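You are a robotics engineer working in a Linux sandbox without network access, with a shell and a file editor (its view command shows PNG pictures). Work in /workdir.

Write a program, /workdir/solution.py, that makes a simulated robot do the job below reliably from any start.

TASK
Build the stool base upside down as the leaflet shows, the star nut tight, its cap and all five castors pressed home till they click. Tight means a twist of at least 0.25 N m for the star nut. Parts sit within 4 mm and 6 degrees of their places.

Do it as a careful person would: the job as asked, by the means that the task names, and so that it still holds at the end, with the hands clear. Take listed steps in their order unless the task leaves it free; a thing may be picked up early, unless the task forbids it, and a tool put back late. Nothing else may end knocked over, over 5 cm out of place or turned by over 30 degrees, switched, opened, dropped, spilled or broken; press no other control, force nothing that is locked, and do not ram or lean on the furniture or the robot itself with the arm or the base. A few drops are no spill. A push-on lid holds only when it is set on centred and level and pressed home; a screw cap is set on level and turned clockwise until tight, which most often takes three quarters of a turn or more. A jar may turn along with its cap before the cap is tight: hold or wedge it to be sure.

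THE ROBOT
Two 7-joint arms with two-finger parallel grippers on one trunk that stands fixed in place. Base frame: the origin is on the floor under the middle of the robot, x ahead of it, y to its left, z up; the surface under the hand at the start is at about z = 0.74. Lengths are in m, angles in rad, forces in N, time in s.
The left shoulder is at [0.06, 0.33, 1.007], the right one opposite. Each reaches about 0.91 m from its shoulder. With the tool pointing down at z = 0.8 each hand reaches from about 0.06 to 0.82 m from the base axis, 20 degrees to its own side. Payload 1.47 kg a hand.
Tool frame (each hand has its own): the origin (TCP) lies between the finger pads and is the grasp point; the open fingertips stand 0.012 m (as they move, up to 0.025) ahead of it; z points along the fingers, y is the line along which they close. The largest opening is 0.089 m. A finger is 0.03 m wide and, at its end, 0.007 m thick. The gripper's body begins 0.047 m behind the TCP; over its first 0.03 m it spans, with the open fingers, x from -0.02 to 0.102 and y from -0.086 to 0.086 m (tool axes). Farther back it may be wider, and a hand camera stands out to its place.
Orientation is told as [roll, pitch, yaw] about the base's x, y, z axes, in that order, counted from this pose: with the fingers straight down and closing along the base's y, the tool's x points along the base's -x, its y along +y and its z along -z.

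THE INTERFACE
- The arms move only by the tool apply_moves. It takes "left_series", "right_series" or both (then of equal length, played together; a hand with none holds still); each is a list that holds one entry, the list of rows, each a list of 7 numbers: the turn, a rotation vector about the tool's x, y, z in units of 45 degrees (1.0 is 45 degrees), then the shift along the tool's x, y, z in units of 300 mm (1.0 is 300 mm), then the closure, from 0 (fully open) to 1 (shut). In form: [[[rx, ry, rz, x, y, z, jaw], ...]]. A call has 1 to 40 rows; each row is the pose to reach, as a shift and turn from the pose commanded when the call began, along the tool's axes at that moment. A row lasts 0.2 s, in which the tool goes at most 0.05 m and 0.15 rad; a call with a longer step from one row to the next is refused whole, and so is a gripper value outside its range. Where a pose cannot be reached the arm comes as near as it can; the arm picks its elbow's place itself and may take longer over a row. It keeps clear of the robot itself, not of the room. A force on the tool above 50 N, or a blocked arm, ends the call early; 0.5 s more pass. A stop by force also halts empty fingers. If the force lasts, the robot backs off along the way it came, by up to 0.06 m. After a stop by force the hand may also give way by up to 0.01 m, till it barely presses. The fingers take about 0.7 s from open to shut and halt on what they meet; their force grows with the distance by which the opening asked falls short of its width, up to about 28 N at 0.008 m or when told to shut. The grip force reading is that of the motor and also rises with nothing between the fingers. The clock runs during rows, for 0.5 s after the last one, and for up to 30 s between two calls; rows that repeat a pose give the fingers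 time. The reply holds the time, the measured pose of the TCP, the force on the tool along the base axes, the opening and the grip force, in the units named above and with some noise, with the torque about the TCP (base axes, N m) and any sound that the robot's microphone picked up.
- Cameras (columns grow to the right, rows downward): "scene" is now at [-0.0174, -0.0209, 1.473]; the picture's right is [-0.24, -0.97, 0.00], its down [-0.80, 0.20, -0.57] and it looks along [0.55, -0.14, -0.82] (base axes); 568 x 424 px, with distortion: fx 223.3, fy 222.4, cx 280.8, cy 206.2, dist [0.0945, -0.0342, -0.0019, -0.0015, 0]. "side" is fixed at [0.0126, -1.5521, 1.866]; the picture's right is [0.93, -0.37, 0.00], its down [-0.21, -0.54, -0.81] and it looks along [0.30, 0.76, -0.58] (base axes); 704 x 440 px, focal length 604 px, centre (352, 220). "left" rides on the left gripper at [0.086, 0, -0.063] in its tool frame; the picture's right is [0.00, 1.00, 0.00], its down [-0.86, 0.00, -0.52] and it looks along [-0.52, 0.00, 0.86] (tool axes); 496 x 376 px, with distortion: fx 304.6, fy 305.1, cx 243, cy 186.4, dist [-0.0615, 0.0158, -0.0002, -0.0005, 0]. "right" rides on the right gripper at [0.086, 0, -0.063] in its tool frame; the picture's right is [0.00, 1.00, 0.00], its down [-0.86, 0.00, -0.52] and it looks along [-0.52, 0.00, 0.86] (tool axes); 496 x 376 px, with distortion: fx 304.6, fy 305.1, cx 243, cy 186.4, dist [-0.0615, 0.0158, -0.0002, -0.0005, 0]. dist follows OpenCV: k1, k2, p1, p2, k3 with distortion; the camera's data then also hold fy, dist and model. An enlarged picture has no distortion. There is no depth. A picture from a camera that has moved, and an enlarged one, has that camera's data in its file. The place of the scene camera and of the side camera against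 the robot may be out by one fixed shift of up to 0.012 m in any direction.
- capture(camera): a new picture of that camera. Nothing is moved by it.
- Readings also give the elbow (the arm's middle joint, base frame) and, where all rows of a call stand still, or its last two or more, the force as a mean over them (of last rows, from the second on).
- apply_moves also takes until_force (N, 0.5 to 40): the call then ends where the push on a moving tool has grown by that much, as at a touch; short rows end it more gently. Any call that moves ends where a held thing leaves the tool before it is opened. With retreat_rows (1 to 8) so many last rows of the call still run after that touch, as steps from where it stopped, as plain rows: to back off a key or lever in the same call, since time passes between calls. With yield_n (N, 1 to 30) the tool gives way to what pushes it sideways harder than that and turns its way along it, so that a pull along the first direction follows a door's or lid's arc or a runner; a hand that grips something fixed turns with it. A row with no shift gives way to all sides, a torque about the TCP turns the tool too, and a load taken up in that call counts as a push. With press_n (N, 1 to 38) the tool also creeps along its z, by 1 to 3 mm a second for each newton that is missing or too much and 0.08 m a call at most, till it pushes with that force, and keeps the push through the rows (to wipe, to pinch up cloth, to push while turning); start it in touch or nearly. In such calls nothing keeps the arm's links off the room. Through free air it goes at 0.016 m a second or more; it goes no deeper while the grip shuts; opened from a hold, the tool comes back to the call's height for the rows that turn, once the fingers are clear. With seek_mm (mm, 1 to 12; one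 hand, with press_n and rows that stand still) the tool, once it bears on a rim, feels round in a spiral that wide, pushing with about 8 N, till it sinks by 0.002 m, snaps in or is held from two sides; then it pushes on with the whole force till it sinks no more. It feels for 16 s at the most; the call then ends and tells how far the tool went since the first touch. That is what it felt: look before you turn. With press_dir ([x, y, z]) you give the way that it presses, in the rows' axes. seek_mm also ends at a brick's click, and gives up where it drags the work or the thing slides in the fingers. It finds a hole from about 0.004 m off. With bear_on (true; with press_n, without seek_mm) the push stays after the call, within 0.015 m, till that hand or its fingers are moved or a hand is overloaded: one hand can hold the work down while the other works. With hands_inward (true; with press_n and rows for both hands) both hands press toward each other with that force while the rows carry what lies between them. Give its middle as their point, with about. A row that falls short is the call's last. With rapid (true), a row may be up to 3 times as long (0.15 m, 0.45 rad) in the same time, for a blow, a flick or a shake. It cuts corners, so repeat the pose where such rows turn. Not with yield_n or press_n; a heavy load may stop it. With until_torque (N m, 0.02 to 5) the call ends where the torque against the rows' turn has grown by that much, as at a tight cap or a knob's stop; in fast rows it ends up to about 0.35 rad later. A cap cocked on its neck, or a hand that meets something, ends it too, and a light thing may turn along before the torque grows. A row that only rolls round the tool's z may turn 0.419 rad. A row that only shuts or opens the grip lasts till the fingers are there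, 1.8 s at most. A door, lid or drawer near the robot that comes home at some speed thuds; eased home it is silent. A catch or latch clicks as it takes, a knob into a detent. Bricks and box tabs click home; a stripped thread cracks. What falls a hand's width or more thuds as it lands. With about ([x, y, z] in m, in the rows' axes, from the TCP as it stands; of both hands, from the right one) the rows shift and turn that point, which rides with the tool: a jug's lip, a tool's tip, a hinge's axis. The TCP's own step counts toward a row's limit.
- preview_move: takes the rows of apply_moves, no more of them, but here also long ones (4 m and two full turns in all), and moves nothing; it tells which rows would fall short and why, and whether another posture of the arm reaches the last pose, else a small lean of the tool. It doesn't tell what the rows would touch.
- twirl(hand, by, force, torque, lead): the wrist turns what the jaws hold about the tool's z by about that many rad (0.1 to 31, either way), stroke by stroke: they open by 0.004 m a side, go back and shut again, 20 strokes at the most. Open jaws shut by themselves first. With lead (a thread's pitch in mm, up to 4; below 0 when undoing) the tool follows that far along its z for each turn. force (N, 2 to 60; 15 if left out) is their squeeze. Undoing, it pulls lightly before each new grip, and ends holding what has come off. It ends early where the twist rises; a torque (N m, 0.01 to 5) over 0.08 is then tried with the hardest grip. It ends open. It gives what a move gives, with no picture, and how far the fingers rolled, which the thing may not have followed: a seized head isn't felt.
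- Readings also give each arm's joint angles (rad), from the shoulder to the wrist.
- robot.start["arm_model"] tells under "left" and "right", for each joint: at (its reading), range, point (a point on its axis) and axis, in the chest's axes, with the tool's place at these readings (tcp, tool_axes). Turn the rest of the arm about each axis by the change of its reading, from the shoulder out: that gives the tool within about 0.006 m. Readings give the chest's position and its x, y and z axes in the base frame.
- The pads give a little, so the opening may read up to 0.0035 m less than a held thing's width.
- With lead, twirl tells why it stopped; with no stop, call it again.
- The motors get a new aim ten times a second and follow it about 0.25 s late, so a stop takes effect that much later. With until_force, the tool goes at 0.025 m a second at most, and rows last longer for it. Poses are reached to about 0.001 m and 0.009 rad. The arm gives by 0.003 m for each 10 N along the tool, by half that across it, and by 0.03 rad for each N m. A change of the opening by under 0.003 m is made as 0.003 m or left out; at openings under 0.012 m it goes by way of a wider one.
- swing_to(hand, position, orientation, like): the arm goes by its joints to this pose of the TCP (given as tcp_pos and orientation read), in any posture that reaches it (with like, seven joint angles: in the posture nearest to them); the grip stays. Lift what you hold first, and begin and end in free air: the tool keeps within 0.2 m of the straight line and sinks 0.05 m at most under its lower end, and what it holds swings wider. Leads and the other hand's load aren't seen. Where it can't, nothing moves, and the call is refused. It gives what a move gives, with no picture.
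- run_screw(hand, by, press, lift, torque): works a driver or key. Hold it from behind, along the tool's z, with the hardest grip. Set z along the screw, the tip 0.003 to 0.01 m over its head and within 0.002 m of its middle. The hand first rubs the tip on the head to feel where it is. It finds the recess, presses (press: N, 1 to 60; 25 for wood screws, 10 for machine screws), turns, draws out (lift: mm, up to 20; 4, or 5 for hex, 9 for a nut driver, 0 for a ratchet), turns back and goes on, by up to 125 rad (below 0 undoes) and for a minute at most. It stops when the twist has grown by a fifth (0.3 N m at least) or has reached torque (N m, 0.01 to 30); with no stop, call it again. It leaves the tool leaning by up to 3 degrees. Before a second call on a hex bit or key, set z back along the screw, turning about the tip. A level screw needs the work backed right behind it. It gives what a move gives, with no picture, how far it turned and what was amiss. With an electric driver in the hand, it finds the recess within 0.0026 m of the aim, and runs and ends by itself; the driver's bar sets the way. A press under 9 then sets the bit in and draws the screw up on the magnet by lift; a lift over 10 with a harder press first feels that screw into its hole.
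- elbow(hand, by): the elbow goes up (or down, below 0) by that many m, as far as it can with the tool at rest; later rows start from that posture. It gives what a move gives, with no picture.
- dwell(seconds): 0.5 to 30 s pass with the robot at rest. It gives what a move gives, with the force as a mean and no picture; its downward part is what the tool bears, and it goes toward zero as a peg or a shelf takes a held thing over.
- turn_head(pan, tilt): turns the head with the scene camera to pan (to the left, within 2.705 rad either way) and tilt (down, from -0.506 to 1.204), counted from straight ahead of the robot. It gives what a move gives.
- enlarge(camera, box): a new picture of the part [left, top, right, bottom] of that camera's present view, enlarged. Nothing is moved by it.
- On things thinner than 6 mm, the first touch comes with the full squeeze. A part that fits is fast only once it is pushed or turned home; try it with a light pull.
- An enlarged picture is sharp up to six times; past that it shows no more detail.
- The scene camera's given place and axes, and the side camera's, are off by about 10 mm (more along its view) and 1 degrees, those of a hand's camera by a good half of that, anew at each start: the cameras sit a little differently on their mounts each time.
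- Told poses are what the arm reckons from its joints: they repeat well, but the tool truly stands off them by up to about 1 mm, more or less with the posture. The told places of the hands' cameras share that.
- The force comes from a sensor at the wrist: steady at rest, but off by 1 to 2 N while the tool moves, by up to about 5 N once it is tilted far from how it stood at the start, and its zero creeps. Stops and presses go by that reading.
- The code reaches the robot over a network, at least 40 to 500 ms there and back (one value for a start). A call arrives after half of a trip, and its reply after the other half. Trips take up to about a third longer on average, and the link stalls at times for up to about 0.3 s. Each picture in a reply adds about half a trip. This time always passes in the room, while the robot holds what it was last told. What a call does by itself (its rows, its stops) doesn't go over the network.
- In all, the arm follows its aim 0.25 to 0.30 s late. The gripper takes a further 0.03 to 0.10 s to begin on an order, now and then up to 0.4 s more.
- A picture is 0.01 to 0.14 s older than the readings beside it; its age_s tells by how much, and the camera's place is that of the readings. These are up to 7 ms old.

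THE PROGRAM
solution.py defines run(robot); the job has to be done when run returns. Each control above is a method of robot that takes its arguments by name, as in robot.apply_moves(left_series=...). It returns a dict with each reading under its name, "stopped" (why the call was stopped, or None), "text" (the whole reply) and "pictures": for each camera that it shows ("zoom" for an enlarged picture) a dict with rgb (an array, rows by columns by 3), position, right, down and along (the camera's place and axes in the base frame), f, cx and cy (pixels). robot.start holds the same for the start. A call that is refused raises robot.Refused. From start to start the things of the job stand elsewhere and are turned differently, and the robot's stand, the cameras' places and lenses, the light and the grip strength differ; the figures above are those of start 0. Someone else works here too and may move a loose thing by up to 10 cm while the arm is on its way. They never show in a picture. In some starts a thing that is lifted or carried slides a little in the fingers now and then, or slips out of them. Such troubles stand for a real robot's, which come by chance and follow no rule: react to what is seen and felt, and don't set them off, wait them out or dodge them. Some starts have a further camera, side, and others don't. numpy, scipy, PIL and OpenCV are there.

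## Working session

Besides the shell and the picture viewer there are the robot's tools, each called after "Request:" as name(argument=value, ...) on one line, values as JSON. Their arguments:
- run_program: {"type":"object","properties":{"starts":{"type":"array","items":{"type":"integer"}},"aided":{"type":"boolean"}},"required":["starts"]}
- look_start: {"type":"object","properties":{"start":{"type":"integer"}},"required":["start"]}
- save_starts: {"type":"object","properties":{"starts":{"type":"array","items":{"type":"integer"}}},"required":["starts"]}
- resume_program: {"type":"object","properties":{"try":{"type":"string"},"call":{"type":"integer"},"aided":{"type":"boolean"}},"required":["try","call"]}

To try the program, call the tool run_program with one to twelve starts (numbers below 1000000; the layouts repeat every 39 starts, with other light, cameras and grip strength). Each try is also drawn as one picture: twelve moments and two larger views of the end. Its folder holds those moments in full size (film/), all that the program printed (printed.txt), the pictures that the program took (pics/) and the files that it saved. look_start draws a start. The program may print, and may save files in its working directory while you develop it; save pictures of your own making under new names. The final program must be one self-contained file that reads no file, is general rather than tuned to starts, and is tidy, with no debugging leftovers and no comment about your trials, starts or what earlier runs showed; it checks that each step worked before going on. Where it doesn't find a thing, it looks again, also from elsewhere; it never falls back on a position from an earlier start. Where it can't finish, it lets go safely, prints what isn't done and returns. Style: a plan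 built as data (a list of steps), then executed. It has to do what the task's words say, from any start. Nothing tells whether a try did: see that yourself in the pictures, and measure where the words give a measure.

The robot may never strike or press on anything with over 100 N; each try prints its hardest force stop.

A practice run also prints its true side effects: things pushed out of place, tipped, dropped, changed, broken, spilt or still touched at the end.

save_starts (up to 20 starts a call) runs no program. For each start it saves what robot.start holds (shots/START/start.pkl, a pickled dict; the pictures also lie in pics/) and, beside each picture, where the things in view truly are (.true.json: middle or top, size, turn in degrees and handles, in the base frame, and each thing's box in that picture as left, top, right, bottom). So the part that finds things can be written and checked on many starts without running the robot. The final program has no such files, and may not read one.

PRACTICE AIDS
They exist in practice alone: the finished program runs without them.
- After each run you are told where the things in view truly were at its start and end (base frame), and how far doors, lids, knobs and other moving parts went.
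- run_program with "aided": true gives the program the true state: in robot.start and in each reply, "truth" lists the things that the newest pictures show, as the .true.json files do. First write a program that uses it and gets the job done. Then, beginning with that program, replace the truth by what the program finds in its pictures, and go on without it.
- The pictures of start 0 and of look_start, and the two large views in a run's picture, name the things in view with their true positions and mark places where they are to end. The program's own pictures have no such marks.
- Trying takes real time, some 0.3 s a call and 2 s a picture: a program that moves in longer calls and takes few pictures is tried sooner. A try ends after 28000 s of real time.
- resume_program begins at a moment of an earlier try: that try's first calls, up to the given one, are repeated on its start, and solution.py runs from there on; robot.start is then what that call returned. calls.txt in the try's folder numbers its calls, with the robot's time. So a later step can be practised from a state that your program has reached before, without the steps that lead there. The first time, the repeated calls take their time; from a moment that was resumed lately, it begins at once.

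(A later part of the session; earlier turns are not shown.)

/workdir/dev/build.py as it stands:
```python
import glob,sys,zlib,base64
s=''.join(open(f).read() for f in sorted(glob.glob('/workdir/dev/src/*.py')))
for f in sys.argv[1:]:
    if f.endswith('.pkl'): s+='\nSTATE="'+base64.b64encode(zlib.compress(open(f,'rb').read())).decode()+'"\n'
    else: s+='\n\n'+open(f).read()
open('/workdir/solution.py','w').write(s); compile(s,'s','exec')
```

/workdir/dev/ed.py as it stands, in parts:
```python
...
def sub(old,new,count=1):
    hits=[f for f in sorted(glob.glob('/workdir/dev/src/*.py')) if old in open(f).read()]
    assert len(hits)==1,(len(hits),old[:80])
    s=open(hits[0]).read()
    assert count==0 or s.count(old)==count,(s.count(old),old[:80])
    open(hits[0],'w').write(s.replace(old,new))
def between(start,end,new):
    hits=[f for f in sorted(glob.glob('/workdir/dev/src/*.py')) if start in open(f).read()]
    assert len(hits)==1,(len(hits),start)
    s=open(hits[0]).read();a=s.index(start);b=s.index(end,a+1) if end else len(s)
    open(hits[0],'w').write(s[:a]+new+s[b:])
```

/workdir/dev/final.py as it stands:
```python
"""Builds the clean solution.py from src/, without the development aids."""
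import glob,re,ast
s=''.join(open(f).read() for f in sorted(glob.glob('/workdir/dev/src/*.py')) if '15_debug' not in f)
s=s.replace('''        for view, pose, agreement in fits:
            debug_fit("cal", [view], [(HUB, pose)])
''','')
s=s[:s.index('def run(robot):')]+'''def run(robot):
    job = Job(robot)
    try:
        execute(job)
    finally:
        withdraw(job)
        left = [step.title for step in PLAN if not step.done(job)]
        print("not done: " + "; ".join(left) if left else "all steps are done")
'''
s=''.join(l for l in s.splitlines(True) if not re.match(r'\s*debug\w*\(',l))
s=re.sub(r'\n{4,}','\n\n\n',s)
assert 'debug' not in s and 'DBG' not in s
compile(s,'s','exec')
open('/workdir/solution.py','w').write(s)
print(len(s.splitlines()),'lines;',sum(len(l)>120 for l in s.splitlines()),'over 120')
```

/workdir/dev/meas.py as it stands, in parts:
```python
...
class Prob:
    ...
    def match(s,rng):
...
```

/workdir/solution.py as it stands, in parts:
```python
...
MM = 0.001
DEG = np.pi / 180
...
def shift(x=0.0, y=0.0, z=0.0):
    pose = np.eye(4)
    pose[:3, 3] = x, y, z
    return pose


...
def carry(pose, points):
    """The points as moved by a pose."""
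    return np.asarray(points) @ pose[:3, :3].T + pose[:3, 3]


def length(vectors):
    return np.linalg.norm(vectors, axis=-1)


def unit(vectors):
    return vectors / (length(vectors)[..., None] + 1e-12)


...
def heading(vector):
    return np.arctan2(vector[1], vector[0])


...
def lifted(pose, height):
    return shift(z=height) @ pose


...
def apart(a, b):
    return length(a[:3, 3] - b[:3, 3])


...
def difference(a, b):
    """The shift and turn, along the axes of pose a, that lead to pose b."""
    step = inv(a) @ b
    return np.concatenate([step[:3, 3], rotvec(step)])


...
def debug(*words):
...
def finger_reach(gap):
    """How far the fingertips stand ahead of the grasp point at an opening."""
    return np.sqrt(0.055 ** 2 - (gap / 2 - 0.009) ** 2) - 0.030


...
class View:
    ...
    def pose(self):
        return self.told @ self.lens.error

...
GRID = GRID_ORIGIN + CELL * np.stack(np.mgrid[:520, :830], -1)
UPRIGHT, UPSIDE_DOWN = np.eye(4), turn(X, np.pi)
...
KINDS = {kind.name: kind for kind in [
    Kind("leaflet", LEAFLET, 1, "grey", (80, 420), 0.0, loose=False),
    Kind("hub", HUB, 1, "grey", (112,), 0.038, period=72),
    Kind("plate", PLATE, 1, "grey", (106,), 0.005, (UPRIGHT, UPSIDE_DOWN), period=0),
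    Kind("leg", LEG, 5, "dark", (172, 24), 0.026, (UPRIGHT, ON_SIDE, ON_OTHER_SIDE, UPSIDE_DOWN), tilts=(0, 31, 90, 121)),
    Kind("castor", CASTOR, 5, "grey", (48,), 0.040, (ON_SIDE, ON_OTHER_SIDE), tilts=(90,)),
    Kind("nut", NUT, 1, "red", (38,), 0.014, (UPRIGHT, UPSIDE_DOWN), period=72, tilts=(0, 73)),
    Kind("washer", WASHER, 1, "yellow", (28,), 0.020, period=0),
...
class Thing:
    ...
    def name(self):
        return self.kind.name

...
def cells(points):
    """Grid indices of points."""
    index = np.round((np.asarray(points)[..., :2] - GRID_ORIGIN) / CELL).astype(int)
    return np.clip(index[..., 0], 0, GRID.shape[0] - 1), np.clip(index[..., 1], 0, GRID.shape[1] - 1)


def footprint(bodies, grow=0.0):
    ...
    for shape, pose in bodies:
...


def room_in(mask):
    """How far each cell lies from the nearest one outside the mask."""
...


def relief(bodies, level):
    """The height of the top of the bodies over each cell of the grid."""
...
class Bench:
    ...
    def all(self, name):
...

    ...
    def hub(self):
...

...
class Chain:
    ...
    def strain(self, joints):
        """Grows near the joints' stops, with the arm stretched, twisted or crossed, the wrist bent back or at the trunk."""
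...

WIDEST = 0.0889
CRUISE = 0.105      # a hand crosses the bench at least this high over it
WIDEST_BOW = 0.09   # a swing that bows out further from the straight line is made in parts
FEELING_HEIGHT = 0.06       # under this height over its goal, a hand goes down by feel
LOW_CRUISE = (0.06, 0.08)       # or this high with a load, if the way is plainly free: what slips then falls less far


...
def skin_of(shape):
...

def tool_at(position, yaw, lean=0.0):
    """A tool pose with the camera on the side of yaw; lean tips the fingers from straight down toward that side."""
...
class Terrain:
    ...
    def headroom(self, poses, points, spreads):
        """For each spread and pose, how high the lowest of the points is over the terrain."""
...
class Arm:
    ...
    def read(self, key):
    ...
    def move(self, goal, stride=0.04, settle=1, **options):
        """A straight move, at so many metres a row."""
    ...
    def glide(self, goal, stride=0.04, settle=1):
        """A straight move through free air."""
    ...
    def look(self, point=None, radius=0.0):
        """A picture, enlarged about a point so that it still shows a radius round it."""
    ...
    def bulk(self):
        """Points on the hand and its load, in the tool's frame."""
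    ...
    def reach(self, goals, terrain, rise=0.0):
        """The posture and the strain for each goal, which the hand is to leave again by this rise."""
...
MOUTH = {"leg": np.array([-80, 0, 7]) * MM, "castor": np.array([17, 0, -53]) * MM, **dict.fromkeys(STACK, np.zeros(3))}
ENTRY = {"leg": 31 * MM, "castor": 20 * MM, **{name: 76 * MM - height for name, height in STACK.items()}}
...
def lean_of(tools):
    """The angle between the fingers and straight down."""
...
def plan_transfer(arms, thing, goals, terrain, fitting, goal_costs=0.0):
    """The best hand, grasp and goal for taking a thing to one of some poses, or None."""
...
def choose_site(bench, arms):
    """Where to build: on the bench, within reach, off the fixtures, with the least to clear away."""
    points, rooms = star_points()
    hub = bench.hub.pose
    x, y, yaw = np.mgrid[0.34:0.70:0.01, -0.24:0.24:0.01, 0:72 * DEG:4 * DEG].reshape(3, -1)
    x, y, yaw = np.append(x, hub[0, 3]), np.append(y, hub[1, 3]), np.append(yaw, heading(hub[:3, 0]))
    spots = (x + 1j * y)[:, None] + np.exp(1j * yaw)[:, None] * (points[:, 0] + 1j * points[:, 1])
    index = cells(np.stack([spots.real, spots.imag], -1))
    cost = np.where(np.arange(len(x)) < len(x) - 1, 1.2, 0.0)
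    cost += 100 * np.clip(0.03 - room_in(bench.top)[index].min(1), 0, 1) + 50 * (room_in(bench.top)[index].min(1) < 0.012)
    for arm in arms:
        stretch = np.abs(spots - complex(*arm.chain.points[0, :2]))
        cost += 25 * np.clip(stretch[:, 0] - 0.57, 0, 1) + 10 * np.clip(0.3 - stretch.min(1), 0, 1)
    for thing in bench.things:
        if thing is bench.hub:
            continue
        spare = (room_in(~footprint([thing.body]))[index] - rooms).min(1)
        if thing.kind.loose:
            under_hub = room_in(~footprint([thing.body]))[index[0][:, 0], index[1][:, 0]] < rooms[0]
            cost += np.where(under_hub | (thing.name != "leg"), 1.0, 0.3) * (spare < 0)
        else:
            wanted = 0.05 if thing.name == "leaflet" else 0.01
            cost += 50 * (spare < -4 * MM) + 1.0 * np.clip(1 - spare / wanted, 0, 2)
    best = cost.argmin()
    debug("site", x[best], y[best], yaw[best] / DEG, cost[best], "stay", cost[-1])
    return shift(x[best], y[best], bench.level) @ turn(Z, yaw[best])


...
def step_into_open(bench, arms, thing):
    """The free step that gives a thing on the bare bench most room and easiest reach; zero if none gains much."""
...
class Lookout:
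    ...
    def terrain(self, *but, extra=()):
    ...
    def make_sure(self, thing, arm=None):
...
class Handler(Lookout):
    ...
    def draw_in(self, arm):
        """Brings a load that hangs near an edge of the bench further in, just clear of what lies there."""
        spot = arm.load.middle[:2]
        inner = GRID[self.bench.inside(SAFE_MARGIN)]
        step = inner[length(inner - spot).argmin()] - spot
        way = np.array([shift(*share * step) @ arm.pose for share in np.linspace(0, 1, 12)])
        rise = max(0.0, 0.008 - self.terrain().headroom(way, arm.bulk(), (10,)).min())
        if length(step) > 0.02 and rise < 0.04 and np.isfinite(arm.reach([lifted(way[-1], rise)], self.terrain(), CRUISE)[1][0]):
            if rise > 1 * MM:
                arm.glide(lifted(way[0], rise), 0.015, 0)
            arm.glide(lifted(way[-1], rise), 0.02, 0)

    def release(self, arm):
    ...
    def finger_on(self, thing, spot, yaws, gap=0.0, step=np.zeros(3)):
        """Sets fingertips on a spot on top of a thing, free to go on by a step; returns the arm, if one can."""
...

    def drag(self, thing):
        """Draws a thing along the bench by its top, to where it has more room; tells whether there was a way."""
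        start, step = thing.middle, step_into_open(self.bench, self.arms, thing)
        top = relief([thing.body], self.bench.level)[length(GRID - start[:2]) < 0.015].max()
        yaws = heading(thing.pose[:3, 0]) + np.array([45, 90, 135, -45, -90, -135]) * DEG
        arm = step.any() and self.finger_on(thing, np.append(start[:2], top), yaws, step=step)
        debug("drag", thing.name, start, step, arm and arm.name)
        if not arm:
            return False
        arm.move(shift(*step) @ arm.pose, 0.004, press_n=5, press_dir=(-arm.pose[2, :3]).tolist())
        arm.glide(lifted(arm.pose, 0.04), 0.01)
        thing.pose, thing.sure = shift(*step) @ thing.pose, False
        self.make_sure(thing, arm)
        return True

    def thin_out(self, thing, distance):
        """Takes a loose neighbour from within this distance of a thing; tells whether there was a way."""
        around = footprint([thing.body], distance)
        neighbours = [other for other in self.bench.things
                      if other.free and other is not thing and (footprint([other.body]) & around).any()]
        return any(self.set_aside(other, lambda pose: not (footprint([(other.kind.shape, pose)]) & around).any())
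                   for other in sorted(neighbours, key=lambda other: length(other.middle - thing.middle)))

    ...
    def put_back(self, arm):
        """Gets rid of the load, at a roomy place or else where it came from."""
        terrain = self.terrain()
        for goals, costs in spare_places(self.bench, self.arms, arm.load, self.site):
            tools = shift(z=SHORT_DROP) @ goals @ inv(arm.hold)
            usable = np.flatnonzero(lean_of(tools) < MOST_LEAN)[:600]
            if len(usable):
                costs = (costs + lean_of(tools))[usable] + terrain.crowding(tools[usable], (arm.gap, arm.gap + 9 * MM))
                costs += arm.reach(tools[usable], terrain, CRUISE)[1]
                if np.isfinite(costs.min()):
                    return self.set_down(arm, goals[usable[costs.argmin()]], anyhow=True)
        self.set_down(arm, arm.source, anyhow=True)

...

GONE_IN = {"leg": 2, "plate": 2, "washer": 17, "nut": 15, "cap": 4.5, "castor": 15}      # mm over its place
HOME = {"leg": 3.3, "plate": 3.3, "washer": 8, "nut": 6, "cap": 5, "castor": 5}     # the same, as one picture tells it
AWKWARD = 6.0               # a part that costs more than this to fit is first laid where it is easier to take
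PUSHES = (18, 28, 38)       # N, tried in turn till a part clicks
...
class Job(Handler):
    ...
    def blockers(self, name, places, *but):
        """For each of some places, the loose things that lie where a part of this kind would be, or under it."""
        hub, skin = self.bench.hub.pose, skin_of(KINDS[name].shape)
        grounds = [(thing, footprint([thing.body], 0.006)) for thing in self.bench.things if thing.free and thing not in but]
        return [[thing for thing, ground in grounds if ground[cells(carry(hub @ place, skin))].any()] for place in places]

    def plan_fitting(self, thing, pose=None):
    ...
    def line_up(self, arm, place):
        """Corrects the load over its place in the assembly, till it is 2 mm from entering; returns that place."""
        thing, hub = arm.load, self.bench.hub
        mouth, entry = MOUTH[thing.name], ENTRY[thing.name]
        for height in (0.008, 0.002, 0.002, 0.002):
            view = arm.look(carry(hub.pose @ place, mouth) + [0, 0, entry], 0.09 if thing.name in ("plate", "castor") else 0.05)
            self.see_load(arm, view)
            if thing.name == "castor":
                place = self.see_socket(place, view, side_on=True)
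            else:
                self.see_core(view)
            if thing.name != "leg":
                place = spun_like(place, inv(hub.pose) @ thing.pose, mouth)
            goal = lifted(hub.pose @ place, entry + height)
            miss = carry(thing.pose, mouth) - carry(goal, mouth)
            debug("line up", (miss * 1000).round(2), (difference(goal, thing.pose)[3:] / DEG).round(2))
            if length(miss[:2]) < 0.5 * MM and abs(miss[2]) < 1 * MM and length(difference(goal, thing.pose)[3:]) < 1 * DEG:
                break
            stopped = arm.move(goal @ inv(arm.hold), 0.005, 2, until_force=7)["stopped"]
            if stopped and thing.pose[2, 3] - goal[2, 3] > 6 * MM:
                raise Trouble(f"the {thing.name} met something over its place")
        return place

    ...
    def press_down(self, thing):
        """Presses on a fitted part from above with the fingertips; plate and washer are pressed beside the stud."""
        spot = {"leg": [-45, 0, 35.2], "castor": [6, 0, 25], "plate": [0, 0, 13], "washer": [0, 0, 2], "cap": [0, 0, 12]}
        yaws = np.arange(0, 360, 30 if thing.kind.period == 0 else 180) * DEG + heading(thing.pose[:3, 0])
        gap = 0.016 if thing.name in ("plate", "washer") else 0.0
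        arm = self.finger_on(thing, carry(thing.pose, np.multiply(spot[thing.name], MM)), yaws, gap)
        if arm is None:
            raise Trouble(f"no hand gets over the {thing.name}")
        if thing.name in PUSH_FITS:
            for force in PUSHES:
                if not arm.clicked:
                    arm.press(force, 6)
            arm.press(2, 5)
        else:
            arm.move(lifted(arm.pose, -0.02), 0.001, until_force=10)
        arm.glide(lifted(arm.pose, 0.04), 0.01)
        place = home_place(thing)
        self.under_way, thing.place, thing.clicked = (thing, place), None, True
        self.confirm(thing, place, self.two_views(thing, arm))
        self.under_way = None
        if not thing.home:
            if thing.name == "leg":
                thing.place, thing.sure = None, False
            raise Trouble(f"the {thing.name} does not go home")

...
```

```bash
cd /workdir/dev; cat src/30_vision.py; cat ed.py
```

```text
# --------------------------------------------------------------------------------------------- vision

CAMERA_MOUNT = frame([0.086, 0, -0.063], Y, [-0.8557, 0, -0.5175], [-0.5175, 0, 0.8557])
RESTING = np.array([30 * MM, 30 * MM, 0.4 * MM, 0.05 * DEG, 0.05 * DEG, 20 * DEG])
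LEVEL = np.array([30 * MM, 30 * MM, 20 * MM, 0.6 * DEG, 0.6 * DEG, 20 * DEG])
LOOSE = np.array([30 * MM, 30 * MM, 10 * MM, 20 * DEG, 20 * DEG, 20 * DEG])
SIZE_DOUBT = 0.2 * MM       # how far a model's outline may be off, so that its size tells little of its distance
AIM_DOUBT = 0.6 * MM        # how far the pictures from different postures may be off against each other


@dataclass
class Lens:
    """What is learnt about one camera."""
    offsets: list = field(default_factory=list)                     # from CAMERA_MOUNT to where it is told to sit
    error: np.ndarray = field(default_factory=lambda: np.eye(4))    # from there to where it truly sits
    bench_hue: np.ndarray = None

    @property
    def mount(self):
        return nudged(CAMERA_MOUNT, np.mean(self.offsets, 0))


def camera_pose(picture):
    pose = frame(picture["position"], picture["right"], picture["down"], picture["along"])
    pose[:3, :3] = Rotation.from_matrix(pose[:3, :3]).as_matrix()
    return pose


class View:
    """One undistorted picture of a hand's camera."""

    def __init__(self, picture, lens, gap):
        self.rgb, self.lens = picture["rgb"], lens
        self.focal, self.centre = picture["f"], np.array([picture["cx"], picture["cy"]])
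        self.size = np.array(self.rgb.shape[1::-1])
        self.told = camera_pose(picture)
        self.tool = self.told @ inv(lens.mount)
        self.fingers = (Shape(finger_solids(gap)), self.tool)
        self.slopes = self.gradients(0.9)

    @property
    def pose(self):
        return self.told @ self.lens.error

    def gradients(self, blur):
        smooth = cv2.GaussianBlur(self.rgb.astype(np.float32), (0, 0), blur)
        return [cv2.Sobel(smooth, -1, dx, 1 - dx, scale=1 / 8) for dx in (1, 0)]

    def project(self, points):
        local = carry(inv(self.pose), points)
        return self.centre + self.focal * local[..., :2] / np.maximum(local[..., 2:], 1e-3)

    def shows(self, pixels, border=0):
        return ((pixels >= border) & (pixels <= self.size - 1 - border)).all(-1)

    def on_plane(self, pixels, height):
        """Where the rays through pixels meet a level plane."""
        rays = np.insert((pixels - self.centre) / self.focal, 2, 1, -1) @ self.pose[:3, :3].T
        return self.pose[:3, 3] + rays * (height - self.pose[2, 3]) / np.minimum(rays[..., 2:], -1e-3)

    def pixel_size(self, point):
        return length(point - self.pose[:3, 3]) / self.focal

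    def covered(self, bodies, grow=0):
        """The pixels that these bodies cover."""
        mask = np.zeros(self.rgb.shape[:2], np.uint8)
        for shape, pose in bodies:
            for solid in shape.solids:
                if (carry(inv(self.pose) @ pose, solid)[:, 2] > 0).any():
                    pixels = np.clip(self.project(carry(pose, solid)), -20000, 20000)
                    cv2.fillConvexPoly(mask, cv2.convexHull(pixels.round().astype(np.int32)), 1)
        return grown(mask, grow) > 0

    def hue(self):
        """Red and blue against green, as logarithms, and the brightness."""
        smooth = cv2.GaussianBlur(self.rgb.astype(np.float32), (0, 0), 1.1) + 4
        return np.log(smooth[..., ::2] / smooth[..., 1:2]), smooth.mean(2)

    @cached_property
    def colours(self):
        """Masks of what the pixels look like, judged against the bench top."""
        hue, light = self.hue()
        red, blue = (hue - self.lens.bench_hue).transpose(2, 0, 1)
        like_bench = (np.abs(red) < 0.07) & (np.abs(blue + 0.02) < 0.095)
        light = light / np.percentile(light[like_bench] if like_bench.mean() > 0.02 else light, 65)
        dark = (light < 0.38) | ((light < 0.6) & (blue > 0.09))
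        dark &= (red < 0.3) & (blue > -0.4)
        return {"bench": like_bench & ~dark, "dark": dark, "grey": (blue > 0.075) & (red < 0.1) | dark,
                "red": (red > 0.5) & (blue > -0.25), "yellow": (blue < -0.45 - 0.8 * np.maximum(red - 0.1, 0)) & (red < 0.4),
                "wood": (red > 0.1) & (red < 0.45) & (blue < -0.05) & (blue > -0.55) & ~dark}


def grown(image, cells):
    disc = cv2.getStructuringElement(cv2.MORPH_ELLIPSE, (2 * int(cells) + 1,) * 2)
    return cv2.dilate(image, disc)


def sampled(image, pixels):
    """An image at an array of pixel positions (rows by columns by 2)."""
    return cv2.remap(image, pixels.astype(np.float32), None, cv2.INTER_LINEAR)


def visible_edges(view, bodies, others=()):
    """The edge points of the bodies that the view shows: base-frame points, pixels and normals in the picture."""
    eye = view.pose[:3, 3]
    parts = [(pose, *shape.outline(carry(inv(pose), eye))) for shape, pose in bodies]
    points = np.vstack([carry(pose, p) for pose, p, _ in parts])
    directions = np.vstack([d @ pose[:3, :3].T for pose, _, d in parts])
    pixels = view.project(points)
    along = view.project(points + 1e-4 * directions) - pixels
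    keep = view.shows(pixels, 3) & (length(along) > 0.25e-4 / view.pixel_size(points))
    blockers = [(body, 0.45 * MM) for body in bodies] + [(body, -1 * MM) for body in [view.fingers, *others]]
    for (shape, pose), shrink in blockers:
        rays = unit(eye - points)
        near = keep & (length(np.cross(carry(pose, shape.middle) - points, rays)) < shape.radius + 2 * MM)
        free = shape.entry(carry(inv(pose), points[near]), rays[near] @ pose[:3, :3], shrink)
        keep[near] = free > length(eye - points[near])
    return points[keep], pixels[keep], unit(along[keep])[:, ::-1] * [1, -1]


def nearest_edges(view, pixels, normals, reach):
    """For each pixel, the offset along its normal to the likeliest edge in the picture, and that edge's weight."""
    steps = np.arange(-np.ceil(reach) - 1, np.ceil(reach) + 2)
    tangents = normals[:, ::-1] * [1, -1]
    line = pixels[:, None] + normals[:, None] * steps[:, None]
    gx, gy = (sum(sampled(g, line + k * tangents[:, None]) for k in (-2, 0, 2)) / 3 for g in view.slopes)
    across, along = (length(gx * v[:, :1, None] + gy * v[:, 1:, None]) for v in (normals, tangents))
    before, middle, after = across[:, :-2], across[:, 1:-1], across[:, 2:]
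    clean = np.maximum(middle - 1.5 * along[:, 1:-1] - 0.4, 0)
    weight = clean / (clean + 2) * ((middle >= before) & (middle > after))
    best = np.arange(len(pixels)), (weight * np.exp(-0.5 * (steps[1:-1] / reach) ** 2)).argmax(1)
    fraction = 0.5 * (before - after)[best] / np.minimum((before - 2 * middle + after)[best], -1e-6)
    return steps[1:-1][best[1]] + np.clip(fraction, -0.5, 0.5), weight[best]


def fit(members, pose, views, freedom, others=(), reaches=(4, 3, 2, 1.5, 1, 0.7), axes=np.eye(3)):
    """Moves a pose till the edges of its members (shape, place in that pose) lie on those of the pictures.

    freedom tells how far the pose may be off, as shifts and turns along the given axes; reaches, in mm, tell
    how far edges are sought in each round.  Returns the pose and the share of the edges that then agree.
    """
    bulk = max(members, key=lambda member: member[0].radius)
    spread = np.concatenate([freedom, [SIZE_DOUBT / bulk[0].radius], np.full(2 * len(views), AIM_DOUBT)])
    moved, agreement = np.zeros(len(spread)), 0.0
    for reach in reaches:
        parts = []
        for k, view in enumerate(views):
            points, pixels, normals = visible_edges(view, [(s, pose @ place) for s, place in members], others)
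            if len(points) < 8:
                continue
            size, aim = view.pixel_size(pose[:3, 3]), slice(7 + 2 * k, 9 + 2 * k)
            offsets, strength = nearest_edges(view, pixels + moved[aim] / size, normals, max(1.5, reach * MM / size))
            local = carry(inv(view.pose), points)
            slope = np.column_stack([normals, -(normals * local[:, :2]).sum(1) / local[:, 2]])
            slope = slope * size * view.focal / local[:, 2:] @ view.pose[:3, :3].T
            slopes = np.zeros((len(points), len(spread)))
            slopes[:, :6] = np.hstack([slope @ axes, np.cross(points - pose[:3, 3], slope) @ axes])
            slopes[:, 6] = (slope * (points - carry(pose @ bulk[1], bulk[0].middle))).sum(1)
            slopes[:, aim] = normals * (len(views) > 1)
            parts.append((slopes, offsets * size, strength, *np.outer([size, min(1, 60 / len(points))], np.ones(len(points)))))
        if not parts:
            return pose, 0.0
        slopes, misses, strength, sizes, shares = (np.concatenate(part) for part in zip(*parts))
        noise, scales = 0.15 * MM + 0.4 * sizes, np.maximum(0.3 * reach * MM, 0.5 * sizes)
        step = np.zeros(len(spread))
        for widen in (4, 2, 1, 1, 1):
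            trust = strength * shares / noise ** 2 / (1 + ((misses - slopes @ step) / (widen * scales)) ** 2)
            step = np.linalg.solve(slopes.T * trust @ slopes + np.diag(spread ** -2.0),
                                   slopes.T @ (trust * misses) - moved / spread ** 2)
        moved += step
        moved[6:] = 0, *np.clip(moved[7:], -2.5 * AIM_DOUBT, 2.5 * AIM_DOUBT)
        pose = shift(*axes @ step[:3]) @ turned_at(pose, turn(axes @ step[3:6]), pose[:3, 3])
        agreement = np.mean(np.sqrt(strength) * np.exp(-0.5 * ((misses - slopes @ step) / (1.4 * noise)) ** 2))
    return pose, agreement


def alone(shape):
    return [(shape, np.eye(4))]


def slide(members, guesses, view, radius, others=(), level=True):
    """Slides each guessed pose about, level or square to the view, up to a radius; the best match comes first."""
    middle = np.mean([guess[:3, 3] for guess in guesses], 0)
    zoom = min(1.0, view.pixel_size(middle) / (0.9 * MM))
    gx, gy = (cv2.resize(g, None, fx=zoom, fy=zoom) / zoom ** 0.5 for g in view.gradients(0.8 / zoom))
    span = int(radius * zoom / view.pixel_size(middle)) + 1
    maps = []
    for angle in np.arange(12) * 15 * DEG:
        across, along = (length(gx * np.cos(a) + gy * np.sin(a)) for a in (angle, angle + np.pi / 2))
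        clean = np.maximum(across - 1.5 * along - 0.5, 0).astype(np.float32)
        maps.append(np.pad(cv2.GaussianBlur(clean / (clean + 4), (0, 0), 0.7), span + 1))
    windows = np.lib.stride_tricks.sliding_window_view(np.array(maps), (2 * span + 1,) * 2, (1, 2))
    found = []
    for guess in guesses:
        _, pixels, normals = visible_edges(view, [(shape, guess @ place) for shape, place in members], others)
        if len(pixels) < 8:
            continue
        every = slice(None, None, len(pixels) // 150 + 1)
        columns, rows = ((pixels[every] + 0.5) * zoom + 0.5).round().astype(int).T
        bins = np.round(heading(normals[every].T) / (15 * DEG)).astype(int) % 12
        scores = windows[bins, rows, columns].mean(0)
        offset = (np.array(np.unravel_index(scores.argmax(), scores.shape))[::-1] - span) / zoom
        centre = carry(guess, members[0][0].middle)
        step = (view.on_plane(view.project(centre) + offset, centre[2]) - centre if level else
                view.pose[:3, :2] @ offset * view.pixel_size(centre))
        found.append(((scores.max() - 0.1) * len(pixels) ** 0.4, shift(*step) @ guess))
    return [pose for _, pose in sorted(found, key=lambda item: -item[0])]


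def best_of(fits, members, views, others=()):
    """Of several fits (pose, agreement), the one that explains the most edges."""
    def merit(pose, agreement):
        bodies = [(shape, pose @ place) for shape, place in members]
        return (agreement - 0.3) * sum(len(visible_edges(view, bodies, others)[0]) for view in views) ** 0.6

    return max(fits, key=lambda item: merit(*item))


def buried(shape, pose, others):
    """Whether a good part of a body would lie inside others."""
    points = carry(pose, np.vstack([shape.edges[:, :3], shape.barrels[:, :3]]))
    inside = [other.entry(carry(inv(place), points), Z[None], 2.5 * MM) < 0 for other, place in others
              if apart(place, pose) < shape.radius + 2 * other.radius]
    return bool(inside) and np.any(inside, 0).mean() > 0.04


def locate(members, guesses, views, radius, freedom, others=(), keep=4):
    """The best fit, and its agreement, from guesses that are slid about in the first view."""
    ranked = slide(members, guesses, views[0], radius, others)
    starts = list(itertools.islice((pose for pose in ranked if not buried(members[0][0], pose, others)), keep))
    fits = [fit(members, pose, views, freedom, others) for pose in starts or ranked[:keep]]
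    return best_of(fits, members, views, others) if fits else (guesses[0], 0.0)


import glob
def sub(old,new,count=1):
    hits=[f for f in sorted(glob.glob('/workdir/dev/src/*.py')) if old in open(f).read()]
    assert len(hits)==1,(len(hits),old[:80])
    s=open(hits[0]).read()
    assert count==0 or s.count(old)==count,(s.count(old),old[:80])
    open(hits[0],'w').write(s.replace(old,new))
def between(start,end,new):
    hits=[f for f in sorted(glob.glob('/workdir/dev/src/*.py')) if start in open(f).read()]
    assert len(hits)==1,(len(hits),start)
    s=open(hits[0]).read();a=s.index(start);b=s.index(end,a+1) if end else len(s)
    open(hits[0],'w').write(s[:a]+new+s[b:])
```

```bash
cd /workdir/dev; cp -r src src_old10; cat > e7.py <<'E'
from ed import *
sub('period=72, tilts=(0, 73))','period=72, tilts=(0, 35, 73))')
between('    def drag(self, thing):','    def thin_out','''    def drag(self, thing):
        """Draws a thing along the bench by its top, to where it has more room; tells whether there was a way."""
        start, whole = thing.middle, step_into_open(self.bench, self.arms, thing)
        top = relief([thing.body], self.bench.level)[length(GRID - start[:2]) < 0.015].max()
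        yaws = heading(thing.pose[:3, 0]) + np.outer((1, -1), np.linspace(45, 135, 5)).ravel() * DEG
        for step, lead in itertools.product((whole, whole / 2) if whole.any() else (), (0, 8 * MM)):
            arm = self.finger_on(thing, np.append(start[:2], top) + lead * unit(step), yaws, step=step)
            debug("drag", thing.name, start, step, lead, arm and arm.name)
            if arm:
                arm.move(shift(*step) @ arm.pose, 0.004, press_n=5, press_dir=(-arm.pose[2, :3]).tolist())
                arm.glide(lifted(arm.pose, 0.04), 0.01)
                thing.pose, thing.sure = shift(*step) @ thing.pose, False
                self.make_sure(thing, arm)
                return True
        return False

''')
E
python3 e7.py; python3 final.py; awk 'length>120{print FILENAME":"FNR": "$0}' ../solution.py; python3 -m pyflakes ../solution.py 2>&1 | head; python3 -m pycodestyle --version 2>&1 | head -1
```

```text
2402 lines; 20 over 120
../solution.py:407:                 "red": (red > 0.5) & (blue > -0.25), "yellow": (blue < -0.45 - 0.8 * np.maximum(red - 0.1, 0)) & (red < 0.4),
../solution.py:478:             parts.append((slopes, offsets * size, strength, *np.outer([size, min(1, 60 / len(points))], np.ones(len(points)))))
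../solution.py:609:     Kind("leg", LEG, 5, "dark", (172, 24), 0.026, (UPRIGHT, ON_SIDE, ON_OTHER_SIDE, UPSIDE_DOWN), tilts=(0, 31, 90, 121)),
../solution.py:959:         """Grows near the joints' stops, with the arm stretched, twisted or crossed, the wrist bent back or at the trunk."""
../solution.py:1350:         for depth, side in itertools.product((0, 1, 2, 3.5, 5, 8, 12, 17), (0, 6, -6, 9, -9, 12, -12) if lean else (0,)):
../solution.py:1485:         costs += strain.min() + [grasp.cost + lean_of(grasp.tool) for _, grasp in holds] + 30 * np.clip(0.26 - between, 0, 1)
../solution.py:1524:     cost += 100 * np.clip(0.03 - room_in(bench.top)[index].min(1), 0, 1) + 50 * (room_in(bench.top)[index].min(1) < 0.012)
../solution.py:1698:             novelty = np.minimum(novelty, length(offsets - offsets[best]) + length(poses[:, :3, 2] - poses[best, :3, 2]))
../solution.py:1830:         freedom = np.array([play, play, 8 * MM, *np.multiply([1, 4, 15] if kind.name == "leg" else [0.1, 0.1, 15], DEG)])
../solution.py:1836:         if agreement < 0.42 or length(off[:2]) > stray + 3 * MM or not -3 * MM - play < off[2] < ENTRY[kind.name] - 1 * MM:
../solution.py:1931:         if length(step) > 0.02 and rise < 0.04 and np.isfinite(arm.reach([lifted(way[-1], rise)], self.terrain(), CRUISE)[1][0]):
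../solution.py:2100:         grounds = [(thing, footprint([thing.body], 0.006)) for thing in self.bench.things if thing.free and thing not in but]
../solution.py:2101:         return [[thing for thing, ground in grounds if ground[cells(carry(hub @ place, skin))].any()] for place in places]
../solution.py:2111:         plan = plan_transfer(self.arms, part, [self.bench.hub.pose @ place for place in places], self.terrain(thing), True)
../solution.py:2120:         """The next part of a kind, seen from close by, with its transfer and place where it can be fitted as it lies."""
../solution.py:2122:         parts = sorted((thing for thing in bench.all(name) if thing.free), key=lambda thing: apart(thing.pose, bench.hub.pose))
../solution.py:2150:             view = arm.look(carry(hub.pose @ place, mouth) + [0, 0, entry], 0.09 if thing.name in ("plate", "castor") else 0.05)
../solution.py:2160:             if length(miss[:2]) < 0.5 * MM and abs(miss[2]) < 1 * MM and length(difference(goal, thing.pose)[3:]) < 1 * DEG:
../solution.py:2240:         spot = {"leg": [-45, 0, 35.2], "castor": [6, 0, 25], "plate": [0, 0, 13], "washer": [0, 0, 2], "cap": [0, 0, 12]}
../solution.py:2274:             return tool_at(bench.hub.pose[:3, 3] * [1, 1, 0] + (nut.pose[2, 3] + finger_reach(0.042) + 2.5 * MM + height) * Z, yaw)
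python3.13: No module named pyflakes
python3.13: No module named pycodestyle
```

```bash
cd /workdir/dev; cat > e8.py <<'E'
from ed import *
sub('''"red": (red > 0.5) & (blue > -0.25), "yellow":''','''"red": (red > 0.5) & (blue > -0.25),
                "yellow":''')
sub('''            parts.append((slopes, offsets * size, strength, *np.outer([size, min(1, 60 / len(points))], np.ones(len(points)))))
''','''            each = np.ones(len(points))
            parts.append((slopes, offsets * size, strength, size * each, min(1, 60 / len(points)) * each))
''')
sub('''ON_OTHER_SIDE, UPSIDE_DOWN), tilts=(0, 31, 90, 121)),''','''ON_OTHER_SIDE, UPSIDE_DOWN),
         tilts=(0, 31, 90, 121)),''')
sub('''"""Grows near the joints' stops, with the arm stretched, twisted or crossed, the wrist bent back or at the trunk."""''',
    '''"""Grows near the joints' stops, and with the arm stretched, twisted, crossed, bent back or at the trunk."""''')
sub('''        for depth, side in itertools.product((0, 1, 2, 3.5, 5, 8, 12, 17), (0, 6, -6, 9, -9, 12, -12) if lean else (0,)):
''','''        sides = (0, 6, -6, 9, -9, 12, -12) if lean else (0,)
        for depth, side in itertools.product((0, 1, 2, 3.5, 5, 8, 12, 17), sides):
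''')
sub('''        costs += strain.min() + [grasp.cost + lean_of(grasp.tool) for _, grasp in holds] + 30 * np.clip(0.26 - between, 0, 1)
''','''        costs += strain.min() + 30 * np.clip(0.26 - between, 0, 1)
        costs += [grasp.cost + lean_of(grasp.tool) for _, grasp in holds]
''')
sub('''    cost += 100 * np.clip(0.03 - room_in(bench.top)[index].min(1), 0, 1) + 50 * (room_in(bench.top)[index].min(1) < 0.012)
''','''    on_top = room_in(bench.top)[index].min(1)
    cost += 100 * np.clip(0.03 - on_top, 0, 1) + 50 * (on_top < 0.012)
''')
sub('''        spare = (room_in(~footprint([thing.body]))[index] - rooms).min(1)
        if thing.kind.loose:
            under_hub = room_in(~footprint([thing.body]))[index[0][:, 0], index[1][:, 0]] < rooms[0]
            cost += np.where(under_hub | (thing.name != "leg"), 1.0, 0.3) * (spare < 0)
''','''        spares = room_in(~footprint([thing.body]))[index] - rooms
        spare, under_hub = spares.min(1), spares[:, 0] < 0
        if thing.kind.loose:
            cost += np.where(under_hub | (thing.name != "leg"), 1.0, 0.3) * (spare < 0)
''')
sub('''            novelty = np.minimum(novelty, length(offsets - offsets[best]) + length(poses[:, :3, 2] - poses[best, :3, 2]))
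''','''            unlike = length(offsets - offsets[best]) + length(poses[:, :3, 2] - poses[best, :3, 2])
            novelty = np.minimum(novelty, unlike)
''')
sub('''        freedom = np.array([play, play, 8 * MM, *np.multiply([1, 4, 15] if kind.name == "leg" else [0.1, 0.1, 15], DEG)])
''','''        turns = np.multiply([1, 4, 15] if kind.name == "leg" else [0.1, 0.1, 15], DEG)
        freedom = np.array([play, play, 8 * MM, *turns])
''')
sub('''        if agreement < 0.42 or length(off[:2]) > stray + 3 * MM or not -3 * MM - play < off[2] < ENTRY[kind.name] - 1 * MM:
''','''        entered = -3 * MM - play < off[2] < ENTRY[kind.name] - 1 * MM
        if agreement < 0.42 or length(off[:2]) > stray + 3 * MM or not entered:
''')
sub('''        rise = max(0.0, 0.008 - self.terrain().headroom(way, arm.bulk(), (10,)).min())
        if length(step) > 0.02 and rise < 0.04 and np.isfinite(arm.reach([lifted(way[-1], rise)], self.terrain(), CRUISE)[1][0]):
            if rise > 1 * MM:
                arm.glide(lifted(way[0], rise), 0.015, 0)
            arm.glide(lifted(way[-1], rise), 0.02, 0)
''','''        terrain = self.terrain()
        rise = max(0.0, 0.008 - terrain.headroom(way, arm.bulk(), (10,)).min())
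        goal = lifted(way[-1], rise)
        if length(step) > 0.02 and rise < 0.04 and np.isfinite(arm.reach([goal], terrain, CRUISE)[1][0]):
            if rise > 1 * MM:
                arm.glide(lifted(way[0], rise), 0.015, 0)
            arm.glide(goal, 0.02, 0)
''')
sub('''        hub, skin = self.bench.hub.pose, skin_of(KINDS[name].shape)
        grounds = [(thing, footprint([thing.body], 0.006)) for thing in self.bench.things if thing.free and thing not in but]
        return [[thing for thing, ground in grounds if ground[cells(carry(hub @ place, skin))].any()] for place in places]
''','''        loose = [thing for thing in self.bench.things if thing.free and thing not in but]
        grounds = [footprint([thing.body], 0.006) for thing in loose]
        spots = [cells(carry(self.bench.hub.pose @ place, skin_of(KINDS[name].shape))) for place in places]
        return [[thing for thing, ground in zip(loose, grounds) if ground[spot].any()] for spot in spots]
''')
sub('''        plan = plan_transfer(self.arms, part, [self.bench.hub.pose @ place for place in places], self.terrain(thing), True)
''','''        goals = [self.bench.hub.pose @ place for place in places]
        plan = plan_transfer(self.arms, part, goals, self.terrain(thing), True)
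''')
sub('''"""The next part of a kind, seen from close by, with its transfer and place where it can be fitted as it lies."""''',
    '''"""The next part of a kind, seen from close by; its transfer and place, if it can be fitted as it lies."""''')
sub('''        parts = sorted((thing for thing in bench.all(name) if thing.free), key=lambda thing: apart(thing.pose, bench.hub.pose))
''','''        parts = [thing for thing in bench.all(name) if thing.free]
        parts.sort(key=lambda thing: apart(thing.pose, bench.hub.pose))
''')
sub('''        mouth, entry = MOUTH[thing.name], ENTRY[thing.name]
        for height in (0.008, 0.002, 0.002, 0.002):
            view = arm.look(carry(hub.pose @ place, mouth) + [0, 0, entry], 0.09 if thing.name in ("plate", "castor") else 0.05)
''','''        mouth, entry = MOUTH[thing.name], ENTRY[thing.name]
        radius = 0.09 if thing.name in ("plate", "castor") else 0.05
        for height in (0.008, 0.002, 0.002, 0.002):
            view = arm.look(carry(hub.pose @ place, mouth) + [0, 0, entry], radius)
''')
sub('''            miss = carry(thing.pose, mouth) - carry(goal, mouth)
''','''            miss, askew = carry(thing.pose, mouth) - carry(goal, mouth), length(difference(goal, thing.pose)[3:])
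''')
sub('''abs(miss[2]) < 1 * MM and length(difference(goal, thing.pose)[3:]) < 1 * DEG:''','''abs(miss[2]) < 1 * MM and askew < 1 * DEG:''')
sub('''        spot = {"leg": [-45, 0, 35.2], "castor": [6, 0, 25], "plate": [0, 0, 13], "washer": [0, 0, 2], "cap": [0, 0, 12]}
''','')
sub('''np.multiply(spot[thing.name], MM)''','''np.multiply(CROWN[thing.name], MM)''')
sub('''GONE_IN = {"leg": 2, "plate": 2, "washer": 17, "nut": 15, "cap": 4.5, "castor": 15}      # mm over its place
HOME = {"leg": 3.3, "plate": 3.3, "washer": 8, "nut": 6, "cap": 5, "castor": 5}     # the same, as one picture tells it
''','''# How many mm over its place a part may be: to have gone in, as the hand feels it; to be home, as a picture shows it.
GONE_IN = {"leg": 2, "plate": 2, "washer": 17, "nut": 15, "cap": 4.5, "castor": 15}
HOME = {"leg": 3.3, "plate": 3.3, "washer": 8, "nut": 6, "cap": 5, "castor": 5}
# Where on its top a part is pressed down, in mm.
CROWN = {"leg": [-45, 0, 35.2], "castor": [6, 0, 25], "plate": [0, 0, 13], "washer": [0, 0, 2], "cap": [0, 0, 12]}
''')
sub('''            return tool_at(bench.hub.pose[:3, 3] * [1, 1, 0] + (nut.pose[2, 3] + finger_reach(0.042) + 2.5 * MM + height) * Z, yaw)
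''','''            level = nut.pose[2, 3] + finger_reach(0.042) + 2.5 * MM + height
            return tool_at([*bench.hub.pose[:2, 3], level], yaw)
''')
sub('''WIDEST = 0.0889
CRUISE = 0.105      # a hand crosses the bench at least this high over it
WIDEST_BOW = 0.09   # a swing that bows out further from the straight line is made in parts
FEELING_HEIGHT = 0.06       # under this height over its goal, a hand goes down by feel
LOW_CRUISE = (0.06, 0.08)       # or this high with a load, if the way is plainly free: what slips then falls less far
''','''# ---------------------------------------------------------------------------------------------- hands

WIDEST = 0.0889             # the fingers' widest opening
CRUISE = 0.105              # a hand crosses the bench at least this high over it
LOW_CRUISE = (0.06, 0.08)   # or this high with a load, if the way is plainly free: what slips then falls less far
WIDEST_BOW = 0.09           # a swing that bows out further from the straight line is made in parts
FEELING_HEIGHT = 0.06       # under this height over its goal, a hand goes down by feel
''')
E
python3 e8.py; python3 final.py; awk 'length>120{print FILENAME":"FNR": "$0}' ../solution.py
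cat > lint.py <<'E'
import ast,re,collections
s=open('/workdir/solution.py').read();t=ast.parse(s)
names=collections.Counter(re.findall(r'[A-Za-z_]\w*',s))
for n in ast.walk(t):
    if isinstance(n,(ast.FunctionDef,ast.ClassDef)) and names[n.name]<2 and not n.name.startswith('__'): print('unused def',n.name)
    if isinstance(n,(ast.Import,ast.ImportFrom)):
        for a in n.names:
            if names[a.asname or a.name]<2: print('unused import',a.name)
for n in t.body:
    if isinstance(n,ast.Assign):
        for x in ast.walk(n):
            if isinstance(x,ast.Name) and isinstance(x.ctx,ast.Store) and names[x.id]<2: print('unused global',x.id)
for f in ast.walk(t):
    if isinstance(f,ast.FunctionDef):
        st={x.id for x in ast.walk(f) if isinstance(x,ast.Name) and isinstance(x.ctx,ast.Store)}|{a.arg for a in f.args.args}
        ld={x.id for x in ast.walk(f) if isinstance(x,ast.Name) and isinstance(x.ctx,ast.Load)}
        u=st-ld-{'_','self'}
        if u: print('unused local',f.name,u)
for a in set(re.findall(r'self\.(\w+)',s)):
    if names[a]<2: print('unused attr',a)
L=s.splitlines()
for i,l in enumerate(L):
    if l!=l.rstrip(): print('trailing',i+1)
    if re.match(r'(def |class |@|# -----)',l) and i>2 and not L[i-1].startswith('@') and (L[i-1] or L[i-2]): print('blank',i+1,l)
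print(repr(s[-30:]))
E
python3 lint.py; grep -n "#" ../solution.py | cut -c1-170
```

```text
2422 lines; 0 over 120
blank 34 def turn(axis, angle=1.0):
blank 130 class Shape:
blank 2349 @dataclass(frozen=True)
'ft else "all steps are done")\n'
32:# ---------------------------------------------------------------------------------------------- poses
128:# --------------------------------------------------------------------------------------------- shapes
319:# --------------------------------------------------------------------------------------------- vision
325:SIZE_DOUBT = 0.2 * MM       # how far a model's outline may be off, so that its size tells little of its distance
326:AIM_DOUBT = 0.6 * MM        # how far the pictures from different postures may be off against each other
332:    offsets: list = field(default_factory=list)                     # from CAMERA_MOUNT to where it is told to sit
333:    error: np.ndarray = field(default_factory=lambda: np.eye(4))    # from there to where it truly sits
555:# ---------------------------------------------------------------------------------------------- bench
562:BASE_TOP = 39 * MM          # about how high a thing lies that has come to rest on the hub
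563:PEG_SEAT = 18.3 * MM        # how high the washer lies on its peg
574:    patch: tuple            # length and width of its colour patch, in mm; one number for a disc
577:    period: float = 360     # it looks the same after this turn about its z, in degrees (0: after any)
578:    tilts: tuple = (0,)     # it is let go at one of these angles about its x, best first, and falls into a rest
579:    loose: bool = True      # one of the job's parts, which the hands may move
625:    score: float = np.inf       # how well it matched the pictures of the whole bench
626:    sure: bool = False          # its pose is known well enough to take hold of it
627:    place: np.ndarray = None    # its pose in the hub's frame, once it is fitted
628:    clicked: bool = False       # it was heard to click, or has had the firmest push
629:    home: bool = False          # it is all the way down, tight or clicked
757:        self.bad_grips = []     # tool poses in which taking hold of something failed
890:# ----------------------------------------------------------------------------------------------- arms
942:            if 2 * k > rounds:      # joints that have run into their stops are left there
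973:# ---------------------------------------------------------------------------------------------- hands
975:WIDEST = 0.0889             # the fingers' widest opening
976:CRUISE = 0.105              # a hand crosses the bench at least this high over it
977:LOW_CRUISE = (0.06, 0.08)   # or this high with a load, if the way is plainly free: what slips then falls less far
978:WIDEST_BOW = 0.09           # a swing that bows out further from the straight line is made in parts
979:FEELING_HEIGHT = 0.06       # under this height over its goal, a hand goes down by feel
1060:        self.load, self.hold = None, None       # the thing in the fingers, and its pose in the tool's frame
1061:        self.source = None                      # where the load was taken from
1062:        self.bad_goals = []                     # tool poses to which the arm found no way
1259:# ------------------------------------------------------------------------------------------- planning
1265:# The point with which each part enters the assembly, and how far it then sinks.
1269:TURNING_HAND = Shape([drum(112, 0, 420)])       # the space that a hand sweeps as it turns the nut
1270:SAFE_MARGIN = 0.12          # loads are carried and set down this far inside the bench's edge, where they can be
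1271:MOST_LEAN = 62 * DEG        # of the fingers, from straight down
1272:SHORT_DROP = 7 * MM         # a thing that is set down tilted may fall this far, as the fingers meet the bench first
1273:WASHER_DROP = 0.01          # the fingertips reach under the washer, so it is let go up to this high over its seat
1338:    tool: np.ndarray        # the tool's pose in the thing's frame
1432:    goal: int       # index into the goals that were offered
1608:# --------------------------------------------------------------------------------------------- seeing
1613:STRAIGHT_DOWN = 31 * DEG        # the lean at which a hand's camera looks straight down
1628:        self.mirages = []       # things that a closer look did not find; the next survey passes them over
1802:        if len(visible_edges(view, [thing.body for thing in core], others)[0]) < 16:       # the load hides them
1841:        axes, stray = seat[:3, :3], 0.013 if kind.name in PUSH_FITS else 1.3 * MM + play     # a push may shift the base
1857:        size = min(1.0, thing.kind.shape.radius / 0.05) ** 2        # a small thing shows little of its tilt
1875:# ------------------------------------------------------------------------------------------- handling
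1877:FIRM_TIP_PINCH = 29.25 * MM     # the washer creeps out of fingertips that stay further apart
2071:# ---------------------------------------------------------------------------------------------- steps
2073:# How many mm over its place a part may be: to have gone in, as the hand feels it; to be home, as a picture shows it.
2076:# Where on its top a part is pressed down, in mm.
2078:AWKWARD = 6.0               # a part that costs more than this to fit is first laid where it is easier to take
2079:PUSHES = (18, 28, 38)       # N, tried in turn till a part clicks
2080:NUT_PITCH = 1.5             # mm
2081:NUT_TWIST = 0.45            # N m; the job asks for 0.25 at least
2089:        self.under_way = None       # the part that is being fitted, and its place
2123:        if part.name == "castor" and not part.lies_well:    # only on its side does it show just where its stem is
2347:# ----------------------------------------------------------------------------------------------- plan
2352:    action: callable        # does the step, or one part of it
2353:    done: callable          # tells whether all of it is done
2375:SETBACKS = (Trouble, ValueError, IndexError, cv2.error)     # the last three come of pictures that show too little
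2376:MOST_TROUBLES = 7       # in a row
2377:MOST_TIME = 4500        # s
```

```bash
cd /workdir/dev; sed -i 's/^\(# -\{20,\} \(poses\|shapes\|plan\)\)$/\1\n/' src/10_head.py src/20_shapes.py src/90_run.py; python3 final.py; python3 lint.py; cp ../solution.py final_a.py; python3 build.py
```

```text
2425 lines; 0 over 120
'ft else "all steps are done")\n'
```

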